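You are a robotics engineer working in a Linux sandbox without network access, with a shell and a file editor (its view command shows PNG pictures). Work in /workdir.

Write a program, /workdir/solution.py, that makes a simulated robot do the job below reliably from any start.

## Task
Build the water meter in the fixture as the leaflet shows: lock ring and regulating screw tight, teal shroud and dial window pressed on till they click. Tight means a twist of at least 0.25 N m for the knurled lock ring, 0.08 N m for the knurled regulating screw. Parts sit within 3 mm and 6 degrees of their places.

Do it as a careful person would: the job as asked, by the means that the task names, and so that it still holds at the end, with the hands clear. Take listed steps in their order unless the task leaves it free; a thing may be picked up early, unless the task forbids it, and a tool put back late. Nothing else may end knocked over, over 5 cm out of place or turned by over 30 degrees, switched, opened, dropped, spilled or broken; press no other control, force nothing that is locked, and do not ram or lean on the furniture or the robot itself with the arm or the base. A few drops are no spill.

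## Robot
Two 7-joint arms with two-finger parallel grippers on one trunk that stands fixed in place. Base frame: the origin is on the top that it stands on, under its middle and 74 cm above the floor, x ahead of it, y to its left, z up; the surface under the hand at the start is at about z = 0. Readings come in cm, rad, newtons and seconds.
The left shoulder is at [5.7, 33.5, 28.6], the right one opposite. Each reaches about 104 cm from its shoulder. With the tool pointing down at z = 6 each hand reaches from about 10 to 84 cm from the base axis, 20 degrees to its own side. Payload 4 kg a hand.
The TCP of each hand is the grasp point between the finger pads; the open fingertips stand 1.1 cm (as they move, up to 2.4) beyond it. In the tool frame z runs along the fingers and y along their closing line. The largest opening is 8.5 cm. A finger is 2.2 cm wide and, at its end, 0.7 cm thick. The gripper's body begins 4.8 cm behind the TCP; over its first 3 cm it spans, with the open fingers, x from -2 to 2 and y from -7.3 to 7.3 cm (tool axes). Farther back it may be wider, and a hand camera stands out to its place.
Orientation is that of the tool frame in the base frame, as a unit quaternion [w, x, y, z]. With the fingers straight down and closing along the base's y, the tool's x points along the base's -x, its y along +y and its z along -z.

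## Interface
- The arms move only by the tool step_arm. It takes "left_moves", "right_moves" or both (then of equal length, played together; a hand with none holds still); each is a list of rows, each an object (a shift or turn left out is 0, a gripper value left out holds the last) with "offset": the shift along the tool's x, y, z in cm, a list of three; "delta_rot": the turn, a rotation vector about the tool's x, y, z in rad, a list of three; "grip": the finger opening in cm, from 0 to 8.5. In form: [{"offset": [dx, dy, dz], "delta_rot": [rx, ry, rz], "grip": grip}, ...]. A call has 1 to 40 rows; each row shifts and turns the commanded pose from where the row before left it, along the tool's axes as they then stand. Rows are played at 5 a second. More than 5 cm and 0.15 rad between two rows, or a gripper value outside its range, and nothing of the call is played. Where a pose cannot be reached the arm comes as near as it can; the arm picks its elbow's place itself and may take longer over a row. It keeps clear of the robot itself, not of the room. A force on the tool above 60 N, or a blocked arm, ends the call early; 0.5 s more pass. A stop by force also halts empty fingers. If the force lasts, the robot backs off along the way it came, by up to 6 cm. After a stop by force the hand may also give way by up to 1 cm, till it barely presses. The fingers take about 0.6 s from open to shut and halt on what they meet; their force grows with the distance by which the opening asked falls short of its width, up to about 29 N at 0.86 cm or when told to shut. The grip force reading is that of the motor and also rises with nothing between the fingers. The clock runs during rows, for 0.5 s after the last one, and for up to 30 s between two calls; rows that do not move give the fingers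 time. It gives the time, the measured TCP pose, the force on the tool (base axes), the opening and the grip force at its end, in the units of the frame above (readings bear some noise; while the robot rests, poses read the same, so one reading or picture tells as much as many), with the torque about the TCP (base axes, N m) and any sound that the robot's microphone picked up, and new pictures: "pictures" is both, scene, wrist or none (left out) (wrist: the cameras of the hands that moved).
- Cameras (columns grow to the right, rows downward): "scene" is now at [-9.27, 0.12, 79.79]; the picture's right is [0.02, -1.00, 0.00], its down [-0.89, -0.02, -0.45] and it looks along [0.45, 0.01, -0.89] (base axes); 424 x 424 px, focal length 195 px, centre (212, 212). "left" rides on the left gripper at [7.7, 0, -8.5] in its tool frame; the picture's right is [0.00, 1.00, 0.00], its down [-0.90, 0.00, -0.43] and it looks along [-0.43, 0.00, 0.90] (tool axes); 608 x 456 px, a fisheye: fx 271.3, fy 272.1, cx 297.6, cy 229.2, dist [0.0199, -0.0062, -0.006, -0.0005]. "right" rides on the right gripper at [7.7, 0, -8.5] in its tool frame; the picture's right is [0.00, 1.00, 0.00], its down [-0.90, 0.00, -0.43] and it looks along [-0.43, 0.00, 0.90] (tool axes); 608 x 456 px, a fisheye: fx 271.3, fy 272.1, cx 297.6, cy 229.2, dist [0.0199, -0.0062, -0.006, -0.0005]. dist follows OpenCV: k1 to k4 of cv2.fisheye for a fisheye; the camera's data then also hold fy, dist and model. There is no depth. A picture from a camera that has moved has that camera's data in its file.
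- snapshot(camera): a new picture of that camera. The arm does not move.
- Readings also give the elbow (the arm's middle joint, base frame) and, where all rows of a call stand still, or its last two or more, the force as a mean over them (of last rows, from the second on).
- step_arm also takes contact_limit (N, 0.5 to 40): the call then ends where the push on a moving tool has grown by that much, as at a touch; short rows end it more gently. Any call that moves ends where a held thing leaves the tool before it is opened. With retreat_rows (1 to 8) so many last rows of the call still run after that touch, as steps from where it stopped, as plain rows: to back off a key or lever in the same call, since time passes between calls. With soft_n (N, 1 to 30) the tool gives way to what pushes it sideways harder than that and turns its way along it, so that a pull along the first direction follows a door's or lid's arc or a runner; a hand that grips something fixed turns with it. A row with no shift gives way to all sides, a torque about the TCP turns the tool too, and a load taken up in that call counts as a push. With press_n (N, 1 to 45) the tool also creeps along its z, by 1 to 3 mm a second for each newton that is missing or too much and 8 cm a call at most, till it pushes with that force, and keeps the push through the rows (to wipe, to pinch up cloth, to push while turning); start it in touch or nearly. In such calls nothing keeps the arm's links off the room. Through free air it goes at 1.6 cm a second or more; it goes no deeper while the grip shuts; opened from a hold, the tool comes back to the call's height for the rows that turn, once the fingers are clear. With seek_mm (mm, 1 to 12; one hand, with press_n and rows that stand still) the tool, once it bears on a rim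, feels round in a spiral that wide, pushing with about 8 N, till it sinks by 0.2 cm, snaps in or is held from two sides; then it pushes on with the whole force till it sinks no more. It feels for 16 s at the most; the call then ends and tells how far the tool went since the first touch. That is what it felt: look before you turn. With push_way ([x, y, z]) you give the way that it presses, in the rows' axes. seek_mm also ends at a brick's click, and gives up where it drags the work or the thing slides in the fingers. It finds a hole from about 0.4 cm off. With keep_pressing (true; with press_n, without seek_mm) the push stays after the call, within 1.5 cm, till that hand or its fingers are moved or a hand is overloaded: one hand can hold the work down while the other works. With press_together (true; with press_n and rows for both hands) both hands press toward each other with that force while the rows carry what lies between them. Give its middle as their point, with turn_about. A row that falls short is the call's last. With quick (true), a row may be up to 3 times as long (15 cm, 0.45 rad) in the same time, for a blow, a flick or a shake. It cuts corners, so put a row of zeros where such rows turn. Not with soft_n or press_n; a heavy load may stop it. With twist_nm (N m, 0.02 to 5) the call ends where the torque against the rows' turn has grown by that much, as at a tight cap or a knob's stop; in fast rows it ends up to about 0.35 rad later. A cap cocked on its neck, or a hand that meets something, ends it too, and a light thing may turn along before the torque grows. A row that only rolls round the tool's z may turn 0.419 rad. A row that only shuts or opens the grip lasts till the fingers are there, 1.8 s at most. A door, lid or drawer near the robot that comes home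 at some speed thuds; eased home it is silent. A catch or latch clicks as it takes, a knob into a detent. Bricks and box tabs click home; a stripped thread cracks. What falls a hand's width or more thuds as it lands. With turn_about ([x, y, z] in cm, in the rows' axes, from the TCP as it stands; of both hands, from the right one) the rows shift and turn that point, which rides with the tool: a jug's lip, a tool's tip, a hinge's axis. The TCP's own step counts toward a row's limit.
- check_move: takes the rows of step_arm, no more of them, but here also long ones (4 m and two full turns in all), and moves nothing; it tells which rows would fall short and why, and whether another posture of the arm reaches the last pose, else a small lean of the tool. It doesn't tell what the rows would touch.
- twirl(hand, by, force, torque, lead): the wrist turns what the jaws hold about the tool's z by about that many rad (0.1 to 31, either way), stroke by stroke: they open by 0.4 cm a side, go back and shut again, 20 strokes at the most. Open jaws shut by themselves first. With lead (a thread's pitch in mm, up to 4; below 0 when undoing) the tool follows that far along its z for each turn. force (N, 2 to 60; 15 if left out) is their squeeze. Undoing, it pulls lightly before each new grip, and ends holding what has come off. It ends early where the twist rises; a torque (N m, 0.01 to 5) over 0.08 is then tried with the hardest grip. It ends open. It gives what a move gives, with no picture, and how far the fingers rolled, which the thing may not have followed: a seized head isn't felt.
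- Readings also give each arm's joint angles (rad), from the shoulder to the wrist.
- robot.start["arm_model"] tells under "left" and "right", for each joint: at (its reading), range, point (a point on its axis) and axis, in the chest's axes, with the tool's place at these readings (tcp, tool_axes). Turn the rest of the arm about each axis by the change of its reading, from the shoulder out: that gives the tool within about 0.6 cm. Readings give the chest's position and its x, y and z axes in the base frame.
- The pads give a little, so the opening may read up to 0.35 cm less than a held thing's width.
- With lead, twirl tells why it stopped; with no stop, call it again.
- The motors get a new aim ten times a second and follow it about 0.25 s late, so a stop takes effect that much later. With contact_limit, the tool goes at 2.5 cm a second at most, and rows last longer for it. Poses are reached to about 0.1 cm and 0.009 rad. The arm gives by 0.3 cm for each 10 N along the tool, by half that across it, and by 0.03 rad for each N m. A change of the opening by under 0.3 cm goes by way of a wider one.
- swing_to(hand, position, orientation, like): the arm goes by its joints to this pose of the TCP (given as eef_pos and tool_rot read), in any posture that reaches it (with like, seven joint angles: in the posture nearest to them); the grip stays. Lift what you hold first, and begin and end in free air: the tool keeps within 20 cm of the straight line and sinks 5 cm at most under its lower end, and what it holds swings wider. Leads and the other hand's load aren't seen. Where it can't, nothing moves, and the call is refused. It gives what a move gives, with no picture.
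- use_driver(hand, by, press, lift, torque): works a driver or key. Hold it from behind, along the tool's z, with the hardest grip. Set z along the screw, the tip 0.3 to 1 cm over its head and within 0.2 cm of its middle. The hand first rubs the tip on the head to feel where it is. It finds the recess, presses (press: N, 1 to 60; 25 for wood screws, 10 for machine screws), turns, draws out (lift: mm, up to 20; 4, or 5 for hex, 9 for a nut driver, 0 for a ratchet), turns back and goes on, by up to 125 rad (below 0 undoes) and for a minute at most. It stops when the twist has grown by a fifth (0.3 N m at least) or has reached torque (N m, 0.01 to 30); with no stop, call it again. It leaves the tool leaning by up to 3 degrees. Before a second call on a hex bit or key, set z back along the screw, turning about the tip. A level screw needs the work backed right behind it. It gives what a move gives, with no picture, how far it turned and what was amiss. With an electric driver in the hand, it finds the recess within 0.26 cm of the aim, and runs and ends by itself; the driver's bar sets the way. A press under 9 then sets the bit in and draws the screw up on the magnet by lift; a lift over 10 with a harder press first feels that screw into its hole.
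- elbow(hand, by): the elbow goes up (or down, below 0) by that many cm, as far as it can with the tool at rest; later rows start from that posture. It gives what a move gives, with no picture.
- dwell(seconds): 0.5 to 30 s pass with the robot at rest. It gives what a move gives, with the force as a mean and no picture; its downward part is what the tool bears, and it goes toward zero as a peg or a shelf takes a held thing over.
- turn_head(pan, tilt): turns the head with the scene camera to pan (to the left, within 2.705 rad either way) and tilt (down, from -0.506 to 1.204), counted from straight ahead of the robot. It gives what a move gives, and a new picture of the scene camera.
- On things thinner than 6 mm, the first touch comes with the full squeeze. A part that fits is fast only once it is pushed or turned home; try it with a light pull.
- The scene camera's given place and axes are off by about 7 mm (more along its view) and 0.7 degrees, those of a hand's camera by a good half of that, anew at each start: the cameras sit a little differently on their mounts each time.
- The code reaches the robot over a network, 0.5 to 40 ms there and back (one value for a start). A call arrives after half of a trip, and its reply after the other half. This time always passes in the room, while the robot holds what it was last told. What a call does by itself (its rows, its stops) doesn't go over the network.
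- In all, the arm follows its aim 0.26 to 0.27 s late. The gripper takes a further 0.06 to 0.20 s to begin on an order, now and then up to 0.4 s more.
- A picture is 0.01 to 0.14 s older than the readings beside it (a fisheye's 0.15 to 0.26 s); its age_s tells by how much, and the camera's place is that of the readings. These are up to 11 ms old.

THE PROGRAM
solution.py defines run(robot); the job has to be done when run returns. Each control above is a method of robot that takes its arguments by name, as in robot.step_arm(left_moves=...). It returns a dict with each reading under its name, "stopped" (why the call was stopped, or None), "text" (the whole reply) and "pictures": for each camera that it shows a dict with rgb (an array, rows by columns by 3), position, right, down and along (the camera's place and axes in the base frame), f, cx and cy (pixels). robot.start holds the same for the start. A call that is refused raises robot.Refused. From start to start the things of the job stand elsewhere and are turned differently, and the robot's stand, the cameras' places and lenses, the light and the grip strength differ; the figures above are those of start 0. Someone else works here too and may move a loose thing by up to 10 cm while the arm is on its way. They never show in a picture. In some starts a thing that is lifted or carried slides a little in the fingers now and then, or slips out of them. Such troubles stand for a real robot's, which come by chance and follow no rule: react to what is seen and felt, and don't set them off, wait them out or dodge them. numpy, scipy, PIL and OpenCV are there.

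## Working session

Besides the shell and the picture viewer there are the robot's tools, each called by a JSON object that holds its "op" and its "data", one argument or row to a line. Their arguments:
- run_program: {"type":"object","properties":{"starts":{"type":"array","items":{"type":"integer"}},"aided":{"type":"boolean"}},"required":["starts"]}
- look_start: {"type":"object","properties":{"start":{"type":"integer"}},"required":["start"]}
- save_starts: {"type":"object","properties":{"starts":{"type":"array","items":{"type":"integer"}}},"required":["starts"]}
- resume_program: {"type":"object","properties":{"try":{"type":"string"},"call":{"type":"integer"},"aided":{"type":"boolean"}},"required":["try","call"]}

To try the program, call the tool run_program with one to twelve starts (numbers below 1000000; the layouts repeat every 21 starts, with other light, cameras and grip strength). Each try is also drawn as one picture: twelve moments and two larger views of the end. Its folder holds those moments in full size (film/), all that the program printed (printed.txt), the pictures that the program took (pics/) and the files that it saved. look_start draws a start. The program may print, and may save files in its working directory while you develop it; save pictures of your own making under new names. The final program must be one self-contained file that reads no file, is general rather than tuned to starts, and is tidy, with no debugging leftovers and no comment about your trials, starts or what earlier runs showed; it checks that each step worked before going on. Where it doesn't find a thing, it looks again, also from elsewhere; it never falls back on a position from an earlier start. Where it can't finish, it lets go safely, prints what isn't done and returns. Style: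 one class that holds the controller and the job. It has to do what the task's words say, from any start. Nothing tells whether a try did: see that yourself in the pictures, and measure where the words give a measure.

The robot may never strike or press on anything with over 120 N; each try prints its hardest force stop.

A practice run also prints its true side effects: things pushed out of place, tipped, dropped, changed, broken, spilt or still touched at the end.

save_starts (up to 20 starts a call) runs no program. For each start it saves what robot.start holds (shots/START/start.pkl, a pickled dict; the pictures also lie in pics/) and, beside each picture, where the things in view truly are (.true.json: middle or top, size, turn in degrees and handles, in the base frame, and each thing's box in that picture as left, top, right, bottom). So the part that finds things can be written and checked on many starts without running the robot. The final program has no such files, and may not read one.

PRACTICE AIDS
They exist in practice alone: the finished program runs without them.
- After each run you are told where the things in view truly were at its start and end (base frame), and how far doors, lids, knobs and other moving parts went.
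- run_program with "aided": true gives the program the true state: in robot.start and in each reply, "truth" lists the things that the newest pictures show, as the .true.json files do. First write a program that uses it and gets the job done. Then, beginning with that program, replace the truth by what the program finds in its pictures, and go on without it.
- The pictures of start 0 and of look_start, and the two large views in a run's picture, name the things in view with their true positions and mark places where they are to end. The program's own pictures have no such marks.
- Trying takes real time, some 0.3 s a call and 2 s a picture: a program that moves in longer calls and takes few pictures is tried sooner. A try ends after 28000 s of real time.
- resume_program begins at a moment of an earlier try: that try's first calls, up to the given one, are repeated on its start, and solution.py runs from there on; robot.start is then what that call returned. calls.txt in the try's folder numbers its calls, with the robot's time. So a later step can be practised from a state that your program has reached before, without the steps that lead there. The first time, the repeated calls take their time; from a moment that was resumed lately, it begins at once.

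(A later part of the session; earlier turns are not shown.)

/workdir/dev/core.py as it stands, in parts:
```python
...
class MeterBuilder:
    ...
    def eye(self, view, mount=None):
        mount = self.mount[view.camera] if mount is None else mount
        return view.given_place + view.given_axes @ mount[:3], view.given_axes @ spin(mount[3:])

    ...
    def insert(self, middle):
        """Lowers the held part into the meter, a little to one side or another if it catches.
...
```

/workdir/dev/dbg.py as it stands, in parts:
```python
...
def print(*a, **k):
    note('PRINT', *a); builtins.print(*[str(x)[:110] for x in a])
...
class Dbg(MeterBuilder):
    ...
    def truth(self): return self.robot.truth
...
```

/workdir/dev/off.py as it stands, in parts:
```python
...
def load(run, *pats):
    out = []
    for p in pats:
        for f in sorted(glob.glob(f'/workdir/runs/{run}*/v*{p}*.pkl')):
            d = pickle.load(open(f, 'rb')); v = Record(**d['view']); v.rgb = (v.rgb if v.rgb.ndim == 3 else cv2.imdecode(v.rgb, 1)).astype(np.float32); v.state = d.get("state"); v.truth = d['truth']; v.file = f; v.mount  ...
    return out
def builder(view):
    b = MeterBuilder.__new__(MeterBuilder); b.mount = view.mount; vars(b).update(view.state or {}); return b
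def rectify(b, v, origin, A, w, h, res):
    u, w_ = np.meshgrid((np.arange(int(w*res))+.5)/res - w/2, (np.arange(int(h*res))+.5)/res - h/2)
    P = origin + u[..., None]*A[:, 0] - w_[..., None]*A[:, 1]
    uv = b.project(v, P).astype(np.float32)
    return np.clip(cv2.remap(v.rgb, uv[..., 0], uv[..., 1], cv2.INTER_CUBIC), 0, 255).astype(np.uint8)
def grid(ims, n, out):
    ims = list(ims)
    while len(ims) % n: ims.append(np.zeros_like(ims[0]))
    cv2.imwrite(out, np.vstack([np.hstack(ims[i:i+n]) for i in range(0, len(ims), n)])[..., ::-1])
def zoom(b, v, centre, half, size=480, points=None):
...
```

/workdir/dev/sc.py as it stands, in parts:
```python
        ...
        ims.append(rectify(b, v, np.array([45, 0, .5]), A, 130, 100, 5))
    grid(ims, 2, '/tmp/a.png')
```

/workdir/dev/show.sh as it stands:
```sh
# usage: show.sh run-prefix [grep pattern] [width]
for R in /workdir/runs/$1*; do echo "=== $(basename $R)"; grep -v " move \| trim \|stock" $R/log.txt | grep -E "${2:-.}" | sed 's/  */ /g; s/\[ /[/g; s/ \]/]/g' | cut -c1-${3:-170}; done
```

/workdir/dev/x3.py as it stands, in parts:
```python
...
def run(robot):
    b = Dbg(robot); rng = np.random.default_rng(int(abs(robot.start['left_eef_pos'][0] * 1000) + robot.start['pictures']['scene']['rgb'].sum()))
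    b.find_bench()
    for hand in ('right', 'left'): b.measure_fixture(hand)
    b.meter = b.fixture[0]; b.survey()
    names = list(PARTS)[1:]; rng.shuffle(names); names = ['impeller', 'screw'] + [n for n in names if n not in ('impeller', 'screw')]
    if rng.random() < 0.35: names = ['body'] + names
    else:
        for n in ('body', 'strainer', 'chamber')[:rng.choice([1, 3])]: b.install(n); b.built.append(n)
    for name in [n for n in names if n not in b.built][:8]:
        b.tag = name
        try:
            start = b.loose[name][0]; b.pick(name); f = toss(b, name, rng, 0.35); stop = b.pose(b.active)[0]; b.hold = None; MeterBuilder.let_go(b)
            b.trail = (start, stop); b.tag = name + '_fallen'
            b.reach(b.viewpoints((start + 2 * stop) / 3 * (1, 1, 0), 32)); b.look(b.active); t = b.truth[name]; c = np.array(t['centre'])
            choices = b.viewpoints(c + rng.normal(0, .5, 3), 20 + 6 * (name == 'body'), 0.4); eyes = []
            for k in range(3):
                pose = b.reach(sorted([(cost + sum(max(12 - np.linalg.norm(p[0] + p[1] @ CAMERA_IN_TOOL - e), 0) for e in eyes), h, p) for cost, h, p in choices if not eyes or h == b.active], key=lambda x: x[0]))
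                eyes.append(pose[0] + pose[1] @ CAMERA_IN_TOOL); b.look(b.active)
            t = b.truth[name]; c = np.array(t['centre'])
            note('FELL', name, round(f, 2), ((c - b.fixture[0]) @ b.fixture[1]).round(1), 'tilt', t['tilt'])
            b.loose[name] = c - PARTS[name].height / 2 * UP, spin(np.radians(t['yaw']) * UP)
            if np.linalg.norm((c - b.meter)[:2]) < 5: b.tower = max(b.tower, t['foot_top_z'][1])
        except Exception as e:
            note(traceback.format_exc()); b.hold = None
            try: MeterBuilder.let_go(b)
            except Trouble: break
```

```bash
cd /workdir; grep -H "DROPPED" runs/*/log.txt | sed 's/  */ /g; s/runs\///; s/\/log.txt//' | cut -c1-200; echo; grep -H "PRINT" runs/03[0-5]*/log.txt | sed 's/  */ /g; s/runs\///; s/\/log.txt//' | cut -c1-200
```

```text
035_start48:DROPPED body from [22.47 5.08 6.11] rel meter [-0.03 0.09 6.11] to [13.7, 7.2, 3.0] [-1.7, 7.8] tilt 89
035_start49:DROPPED screw from [33.37 -2.97 11.76] rel meter [ 5.89 -8.08 11.76] to [37.2, -11.9, 0.8] [-0.6, 2.2] tilt 43
035_start50:DROPPED cover from [32.13 7.62 6.39] rel meter [4.69 2.59 6.39] to [37.8, 10.5, 0.7] [0.0, 1.5] tilt 0
035_start50:DROPPED shield from [ 23.68 -10.11 5.27] rel meter [ -3.76 -15.15 5.27] to [22.3, -20.3, 0.5] [0.0, 1.0] tilt 0
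035_start52:DROPPED impeller from [29.95 31.21 4.38] rel meter [ 7.41 31.24 4.38] to [34.2, 31.4, 1.2] [-0.6, 2.9] tilt 110
035_start57:DROPPED plate from [ 16.29 -11.48 3.22] rel meter [-11.23 -16.5 3.22] to [16.6, -11.7, 0.7] [0.0, 1.3] tilt 0
035_start57:DROPPED window from [ 42.99 -14.29 1.96] rel meter [ 15.51 -19.16 1.96] to [42.9, -14.3, 0.7] [0.0, 1.3] tilt 0
035_start58:DROPPED impeller from [48.81 -7.26 6.57] rel meter [-1.14 0.21 6.57] to [38.4, -4.8, 1.4] [0.0, 2.8] tilt 0
035_start58:DROPPED screw from [78.37 6.25 5.75] rel meter [28.44 13.81 5.75] to [79.0, 6.9, 1.8] [0.9, 2.6] tilt 0

030_start43:PRINT the screw does not go in
030_start43:PRINT FAILED Trouble('the right hand did not get where it should (out of reach)')
030_start43:PRINT built 12 time 870.3
030_start55:PRINT the fingers did not get the impeller
030_start55:PRINT FAILED Trouble('the right hand did not get where it should (out of reach)')
030_start55:PRINT built 11 time 790.8
031_start44:PRINT The meter is built.
031_start44:PRINT built 13 time 1168.9 real 979 cpu 33
031_start47:PRINT the right hand did not get where it should (stopped in row 5 (right hand): the held thing left the tool; the commanded pose is now the measured one)
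031_start47:PRINT Stopped: the impeller does not sit right. Not built in: impeller, cover, seal, plate, shield, lock, register, shroud, window, screw.
031_start47:PRINT built 3 time 443.2 real 312 cpu 25
031_start51:PRINT the seal does not go in
031_start51:PRINT Stopped: the seal does not sit right. Not built in: seal, plate, shield, lock, register, shroud, window, screw.
031_start51:PRINT built 5 time 563.5 real 411 cpu 26
031_start60:PRINT the right hand did not get where it should (stopped in row 7 (right hand): the held thing left the tool; the commanded pose is now the measured one)
031_start60:PRINT The meter is built.
031_start60:PRINT built 13 time 1117.1 real 915 cpu 33
032_start44:PRINT gripped 5.84 []
032_start44:PRINT pulled [] -0.5
032_start44:PRINT TRUTH window [-0.11 -0.12] [8.8, 10.1] 0 -34.0
032_start44:PRINT TRUTH window [-0.01 -0.12] [8.6, 9.9] 0 -34.0
032_start44:PRINT press -0.02239999999999931 []
032_start44:PRINT TRUTH window [-0.01 -0.12] [8.5, 9.8] 0 -34.0
032_start44:PRINT gripped 5.84 []
032_start44:PRINT pulled [] -0.3
032_start44:PRINT TRUTH window [-0.01 -0.02] [8.6, 10.0] 0 -34.0
032_start44:PRINT TRUTH window [-0.01 -0.12] [8.6, 9.9] 0 -34.0
032_start44:PRINT press -0.012399999999999523 []
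032_start44:PRINT TRUTH window [-0.01 -0.02] [8.5, 9.8] 0 -34.0
032_start44:PRINT gripped 5.85 []
032_start44:PRINT pulled [] -0.6
032_start44:PRINT TRUTH window [-0.01 -0.12] [9.0, 10.3] 0 -34.0
032_start44:PRINT TRUTH window [-0.01 -0.12] [8.6, 9.9] 0 -34.0
032_start44:PRINT press -0.012399999999999523 []
032_start44:PRINT TRUTH window [-0.01 -0.12] [8.5, 9.8] 0 -34.0
032_start44:PRINT gripped 5.84 []
032_start44:PRINT pulled [] -1.4
032_start44:PRINT TRUTH window [-0.11 -0.12] [8.8, 10.1] 0 -34.0
032_start44:PRINT TRUTH window [-0.01 -0.12] [8.6, 9.9] 0 -33.0
032_start44:PRINT press -0.012399999999999523 []
032_start44:PRINT TRUTH window [-0.11 -0.12] [8.5, 9.8] 0 -33.0
033_start44:PRINT TRUTH window [-0.01 -0.12] [8.5, 9.8] 0 -34.0
033_start44:PRINT TRUTH shroud [-0.01 -0.12] [6.1, 8.9] 0 -84.0
033_start44:PRINT pulled [] -0.9
033_start44:PRINT TRUTH window [-0.01 -0.12] [9.5, 10.8] 0 -34.0
033_start44:PRINT TRUTH shroud [-0.01 -0.12] [7.1, 9.9] 0 -84.0
033_start44:PRINT TRUTH window [-0.01 -0.12] [8.6, 9.9] 0 -36.0
033_start44:PRINT TRUTH shroud [-0.01 -0.12] [6.2, 9.0] 0 -86.0
033_start44:PRINT press -0.052400000000000446 []
033_start44:PRINT TRUTH window [-0.01 -0.02] [8.5, 9.8] 0 -36.0
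033_start44:PRINT TRUTH shroud [-0.01 -0.02] [6.1, 8.9] 0 -86.0
033_start44:PRINT press -0.04240000000000066 []
033_start44:PRINT TRUTH window [-0.01 -0.02] [8.5, 9.8] 0 -36.0
033_start44:PRINT TRUTH shroud [-0.01 -0.02] [6.1, 8.9] 0 -86.0
033_start44:PRINT pulled [] 0.1
033_start44:PRINT TRUTH window [-0.11 -0.12] [8.9, 10.2] 0 -36.0
033_start44:PRINT TRUTH shroud [-0.11 -0.12] [6.5, 9.3] 0 -86.0
033_start44:PRINT down 0.28000000000000114 [0.2, 0.8, -0.7] []
033_start44:PRINT down 0.28000000000000114 [1.2, -1.0, -0.1] []
033_start44:PRINT down 0.120000000000001 [2.1, -0.4, -0.3] []
033_start44:PRINT down 0.09999999999999964 [0.4, -0.3, 2.7] []
033_start44:PRINT down -0.02999999999999936 [0.2, -0.4, 3.1] []
033_start44:PRINT down -0.02999999999999936 [0.3, -0.4, 4.3] []
033_start44:PRINT down -0.02999999999999936 [0.0, -0.6, 8.5] []
033_start44:PRINT down -0.02999999999999936 [-0.2, -1.4, 8.3] []
033_start44:PRINT down -0.02999999999999936 [-0.4, -1.5, 10.1] []
033_start44:PRINT down -0.03999999999999915 [-0.3, -2.5, 13.0] []
033_start44:PRINT TRUTH window [-0.11 -0.02] [8.5, 9.8] 0 -36.0
033_start44:PRINT TRUTH shroud [-0.11 -0.02] [6.1, 8.9] 0 -86.0
034_start44:PRINT 5.92
034_start44:PRINT down 0.02 [0.8, -0.1, 3.3] ['snap']
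034_start44:PRINT down 0.02 [1.8, 0.8, 3.2] ['snap']
034_start44:PRINT down 0.03 [1.4, 1.0, 4.6] ['snap']
034_start44:PRINT down 0.03 [0.2, -0.7, 7.8] ['snap']
034_start44:PRINT down 0.03 [1.6, -2.4, 9.6] ['snap']
034_start44:PRINT down 0.03 [1.8, -2.2, 12.8] ['snap']
034_start44:PRINT down 0.03 [1.8, -1.7, 14.4] ['snap']
034_start44:PRINT down 0.03 [2.3, -2.6, 15.4] ['snap']
034_start44:PRINT TRUTH window [-0.01 -0.12] [8.5, 9.8] 0 -34.0
034_start44:PRINT TRUTH shroud [-0.01 -0.12] [6.1, 8.9] 0 -84.0
034_start44:PRINT up 0.51 [0.5, -1.1, -0.6] ['snap', 'pop']
034_start44:PRINT TRUTH window [-0.11 -0.12] [9.0, 10.3] 0 -33.0
034_start44:PRINT TRUTH shroud [-0.11 -0.12] [6.6, 9.4] 0 -83.0
034_start44:PRINT down 0.41 [0.7, 0.5, -0.1] ['snap', 'pop']
034_start44:PRINT down 0.29 [1.4, -0.1, -1.2] ['snap', 'pop']
034_start44:PRINT down 0.3 [1.2, 1.0, 0.2] ['snap', 'pop']
034_start44:PRINT down 0.12 [1.2, -0.2, 1.4] ['snap', 'pop']
034_start44:PRINT down 0.0 [2.2, 0.2, 1.4] ['snap', 'pop', 'snap']
034_start44:PRINT down 0.0 [2.0, 0.1, 1.5] ['snap', 'pop', 'snap']
034_start44:PRINT down 0.0 [2.3, -1.5, 5.0] ['snap', 'pop', 'snap']
034_start44:PRINT down 0.0 [2.1, -1.7, 8.2] ['snap', 'pop', 'snap']
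034_start44:PRINT down 0.0 [1.0, 0.0, 10.3] ['snap', 'pop', 'snap']
034_start44:PRINT down 0.0 [1.7, -0.5, 12.3] ['snap', 'pop', 'snap']
034_start44:PRINT TRUTH window [-0.01 -0.12] [8.5, 9.8] 0 -33.0
034_start44:PRINT TRUTH shroud [-0.01 -0.12] [6.1, 8.9] 0 -83.0
035_start22:PRINT Stopped: the screw did not get tight (the grip shut on nothing). Not built in: screw.
035_start22:PRINT built 12 time 1051.5 real 1422 cpu 36
035_start45:PRINT The meter is built.
035_start45:PRINT built 13 time 1069.2 real 1430 cpu 36
035_start46:PRINT The meter is built.
035_start46:PRINT built 13 time 1133.9 real 1585 cpu 38
035_start48:PRINT Trying again: the right hand did not get where it should (stopped in row 11 (right hand): the held thing left the tool; the commanded pose is now the measured one).
035_start48:PRINT Trying again: the body did not stay in one place.
035_start48:PRINT Trying again: the body did not stay in one place.
035_start48:PRINT Trying again: the body did not stay in one place.
035_start48:PRINT Trying again: the body did not stay in one place.
035_start48:PRINT Trying again: the body did not stay in one place.
035_start48:PRINT Trying again: the body did not stay in one place.
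035_start48:PRINT Trying again: the body did not stay in one place.
035_start48:PRINT Stopped: the body could not be put in. Not built in: body, strainer, chamber, impeller, cover, seal, plate, shield, lock, register, shroud, window, screw.
035_start48:PRINT built 0 time 1191.4 real 1245 cpu 78
035_start49:PRINT Trying again: the right hand did not get where it should (stopped in row 12 (right hand): the held thing left the tool; the commanded pose is now the measured one).
035_start49:PRINT Trying again: the fingers did not get the screw.
035_start49:PRINT Stopped: the screw did not get tight (the grip shut on nothing). Not built in: screw.
035_start49:PRINT built 12 time 873.3 real 1163 cpu 38
035_start50:PRINT Trying again: the left hand did not get where it should (stopped in row 7 (left hand): the held thing left the tool; the commanded pose is now the measured one).
035_start50:PRINT Trying again: the left hand did not get where it should (stopped in row 8 (left hand): the held thing left the tool; the commanded pose is now the measured one).
035_start50:PRINT The meter is built.
035_start50:PRINT built 13 time 1220.0 real 1684 cpu 40
035_start52:PRINT Trying again: the right hand did not get where it should (stopped in row 3 (right hand): the held thing left the tool; the commanded pose is now the measured one).
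035_start52:PRINT Trying again: the fingers did not get the impeller.
035_start52:PRINT Trying again: the impeller was not found.
035_start52:PRINT Trying again: no arm gets there.
035_start52:PRINT Trying again: no arm gets there.
035_start52:PRINT Trying again: no arm gets there.
035_start52:PRINT Trying again: no arm gets there.
035_start52:PRINT Trying again: no arm gets there.
035_start52:PRINT Stopped: the impeller could not be put in. Not built in: impeller, cover, seal, plate, shield, lock, register, shroud, window, screw.
035_start52:PRINT built 3 time 799.0 real 999 cpu 135
035_start53:PRINT Trying again: the fingers did not get the chamber.
035_start53:PRINT The meter is built.
035_start53:PRINT built 13 time 1142.3 real 1483 cpu 38
035_start54:PRINT Trying again: the fingers did not get the lock.
035_start54:PRINT Trying again: the shroud did not stay in one place.
035_start54:PRINT Trying again: the shroud did not stay in one place.
035_start54:PRINT Trying again: the shroud did not stay in one place.
035_start54:PRINT Trying again: the shroud did not stay in one place.
035_start54:PRINT Trying again: the shroud did not stay in one place.
035_start54:PRINT Trying again: the shroud did not stay in one place.
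035_start54:PRINT Trying again: the shroud did not stay in one place.
035_start54:PRINT Trying again: the shroud did not stay in one place.
035_start54:PRINT Stopped: the shroud could not be put in. Not built in: shroud, window, screw.
035_start54:PRINT built 10 time 1672.0 real 1765 cpu 57
035_start56:PRINT The meter is built.
035_start56:PRINT built 13 time 1201.8 real 1554 cpu 39
035_start57:PRINT Trying again: the left hand did not get where it should (stopped in row 3 (left hand): the held thing left the tool; the commanded pose is now the measured one).
035_start57:PRINT Trying again: the right hand did not get where it should (stopped in row 5 (right hand): the held thing left the tool; the commanded pose is now the measured one).
035_start57:PRINT The meter is built.
035_start57:PRINT built 13 time 1158.3 real 1544 cpu 39
035_start58:PRINT Trying again: the right hand did not get where it should (stopped in row 15 (right hand): the held thing left the tool; the commanded pose is now the measured one).
035_start58:PRINT Trying again: the left hand did not get where it should (stopped in row 3 (left hand): the held thing left the tool; the commanded pose is now the measured one).
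035_start58:PRINT The meter is built.
035_start58:PRINT built 13 time 1234.0 real 1585 cpu 42
```

```bash
cd /workdir; cat > dev/m36.py <<'E'
from off import *
import re
ims=[]
for R in sorted(glob.glob('/workdir/runs/036_*')):
    run=R.split('/')[-1]
    vs=load(run,'_fallen_run')
    for i in range(0,len(vs)-3,4):
        v=vs[i+1]; name=v.file.split('_')[-3]; t=vs[i+3].truth[name]; b=builder(v)
        if t['tilt']<3 and t['foot_top_z'][0]<0.1: continue
        im=zoom(b,v,np.array(t['centre']),60 if name!='body' else 120,300); cv2.putText(im,f"{run[-2:]} {t['tilt']}",(5,290),0,.7,(255,255,0),2); ims.append(im)
print(len(ims))
grid(ims[:24],6,'/tmp/a.png'); grid(ims[24:],6,'/tmp/b.png')
E
cd dev; python m36.py
```

```text
46
```

View /tmp/a.png

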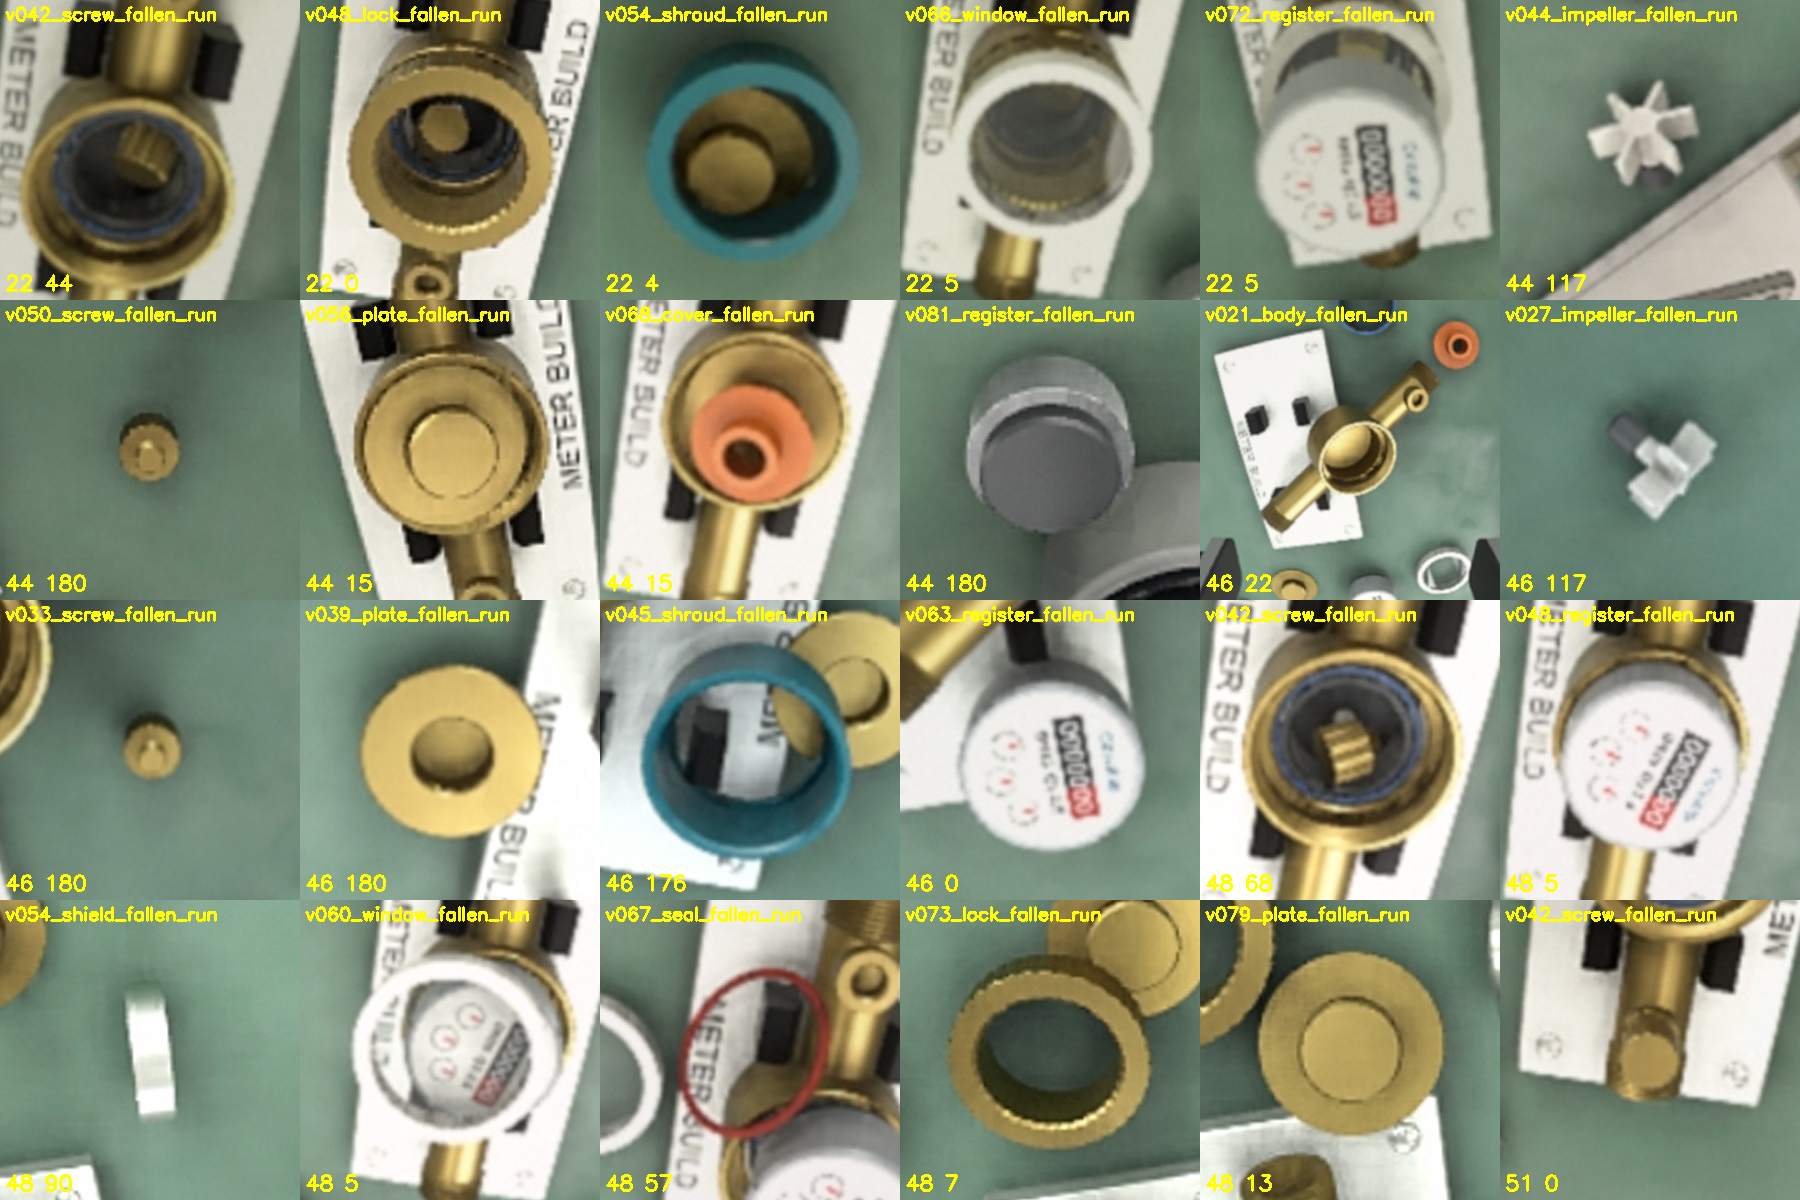

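View /tmp/b.png

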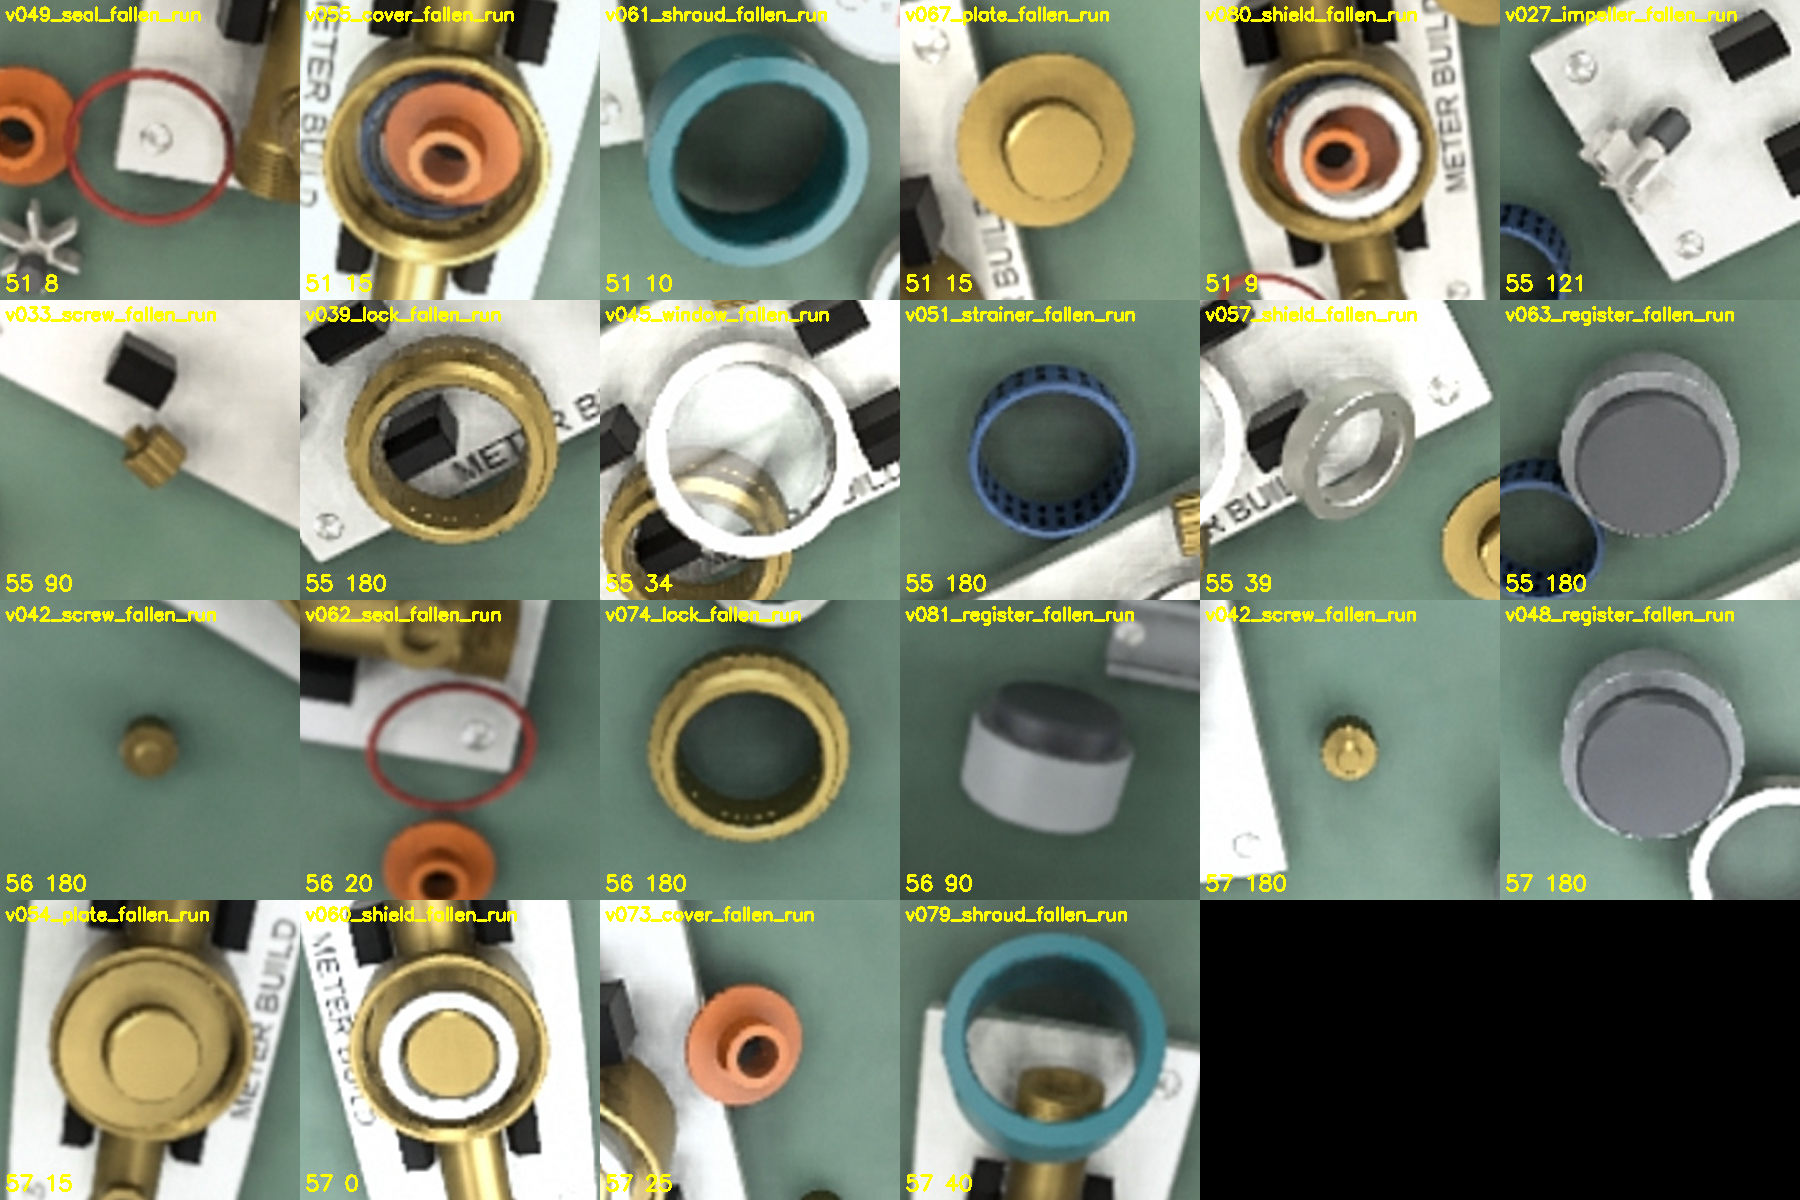

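```bash
cd /workdir/dev; cat > /tmp/mv.py <<'E'
import pickle, glob, numpy as np, sys
sys.path.insert(0,'/workdir/dev')
order='body strainer chamber impeller cover seal plate shield lock register shroud window screw'.split()
for R in sorted(glob.glob('/workdir/runs/03[15]_*')):
    last={}
    for f in sorted(glob.glob(R+'/v*.pkl')):
        d=pickle.load(open(f,'rb')); tag=f.split('/')[-1].split('_')[1]
        for n,t in d['truth'].items():
            if n not in order: continue
            c=np.array(t['centre'])
            if n in last and np.linalg.norm((c-last[n])[:2])>0.6 and (tag=='' or order.index(n)>order.index(tag) or (n==tag and 'approach' in f)):
                print(R[-11:], f.split('/')[-1], n, last[n], c, t['tilt'])
            last[n]=c
E
python /tmp/mv.py
```

```text
031_start44 v071_register_approach.pkl register [34.1 -6.6  1.6] [37.4  2.3  1.6] 0
031_start51 v053_seal_approach.pkl seal [22.5 -0.1  5.9] [36.5  2.   0.2] 0
031_start60 v061_lock_approach.pkl lock [ 16.8 -37.7   1.1] [ 32.8 -32.9   1.1] 0
035_start50 v035_impeller_approach.pkl impeller [29.9 36.4  1.4] [32.6 31.1  1.4] 0
035_start53 v029_chamber_approach.pkl chamber [21.1 24.5  0.9] [15.3 25.4  0.9] 0
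035_start53 v063_lock_approach.pkl lock [ 18.2 -35.7   1.1] [33.8 -3.7  1.1] 0
035_start54 v060_lock_approach.pkl lock [ 14.8 -26.5   1.1] [ 10.2 -19.8   1.1] 0
035_start56 v056_shield_approach.pkl shield [ 75.1 -11.8   0.5] [ 73.2 -17.4   0.5] 0
035_start56 v063_lock_approach.pkl lock [ 84.5 -14.2   1.1] [ 73.1 -20.4   1.1] 0
035_start56 v075_shroud_approach.pkl shroud [72.  -1.3  1.4] [64.1 -2.4  1.4] 0
035_start56 v089_screw_approach.pkl screw [79.   7.   1.8] [64.2  0.6  0.9] 0
035_start58 v066_lock_approach.pkl lock [ 83.2 -17.9   1.1] [ 73.1 -23.3   1.1] 0
035_start58 v093_screw_approach.pkl screw [79.   6.9  1.8] [70.3  3.6  0.9] 0
```

```bash
cd /workdir/dev; cat > m37.py <<'E'
from off import *
ims=[]
for run,name in [('036_start56','screw'),('036_start57','register'),('036_start46','plate'),('036_start56','lock'),('036_start46','shroud'),('036_start44','impeller')]:
    vs=load(run,name+'_fallen_run'); t=vs[3].truth[name]; c=np.array(t['centre']); print(name,t)
    for v in vs[1:4]:
        b=builder(v); top=np.r_[c[:2],t['foot_top_z'][1] if name!='impeller' else 1.0]
        W=7 if name not in('screw','impeller') else 4; res=420/W
        im=rectify(b,v,top,np.eye(3),W,W,res).copy()
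        for k in np.arange(-3.5,3.6,0.5):
            p=int(round(210+k*res)); cv2.line(im,(p,204),(p,216) if k%1 else (p,226),(255,0,255),1)
            cv2.line(im,(204,p),(216,p) if k%1 else (226,p),(255,0,255),1)
        e=b.eye(v)[0]-top; cv2.putText(im,f"{name} {np.round(e[:2]/e[2],2)}",(5,20),0,.6,(255,255,0),2); ims.append(im)
grid(ims[:9],3,'/tmp/a.png'); grid(ims[9:],3,'/tmp/b.png')
E
python m37.py
```

```text
screw {'name': 'knurled regulating screw', 'centre': [51.2, 1.1, 0.9], 'size': [1.7, 1.7, 1.7], 'yaw': -34.0, 'tilt': 180, 'foot_top_z': [0.0, 1.7]}
register {'name': 'dial register', 'centre': [41.4, -8.4, 1.6], 'size': [5.1, 5.1, 3.2], 'yaw': 158.0, 'tilt': 180, 'foot_top_z': [0.0, 3.2]}
plate {'name': 'brass sealing plate', 'centre': [21.4, 6.5, 0.7], 'size': [5.2, 5.2, 1.3], 'yaw': -92.0, 'tilt': 180, 'foot_top_z': [0.0, 1.3]}
lock {'name': 'knurled lock ring', 'centre': [70.2, -15.2, 1.1], 'size': [6.0, 6.0, 2.1], 'yaw': 90.0, 'tilt': 180, 'foot_top_z': [0.0, 2.1]}
shroud {'name': 'teal shroud', 'centre': [24.4, 8.4, 2.6], 'size': [6.0, 6.0, 2.8], 'yaw': 90.0, 'tilt': 176, 'foot_top_z': [0.9, 4.3]}
impeller {'name': 'white impeller', 'centre': [40.3, 6.9, 1.0], 'size': [3.0, 2.7, 2.8], 'yaw': -154.0, 'tilt': 117, 'foot_top_z': [-1.3, 3.4]}
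```

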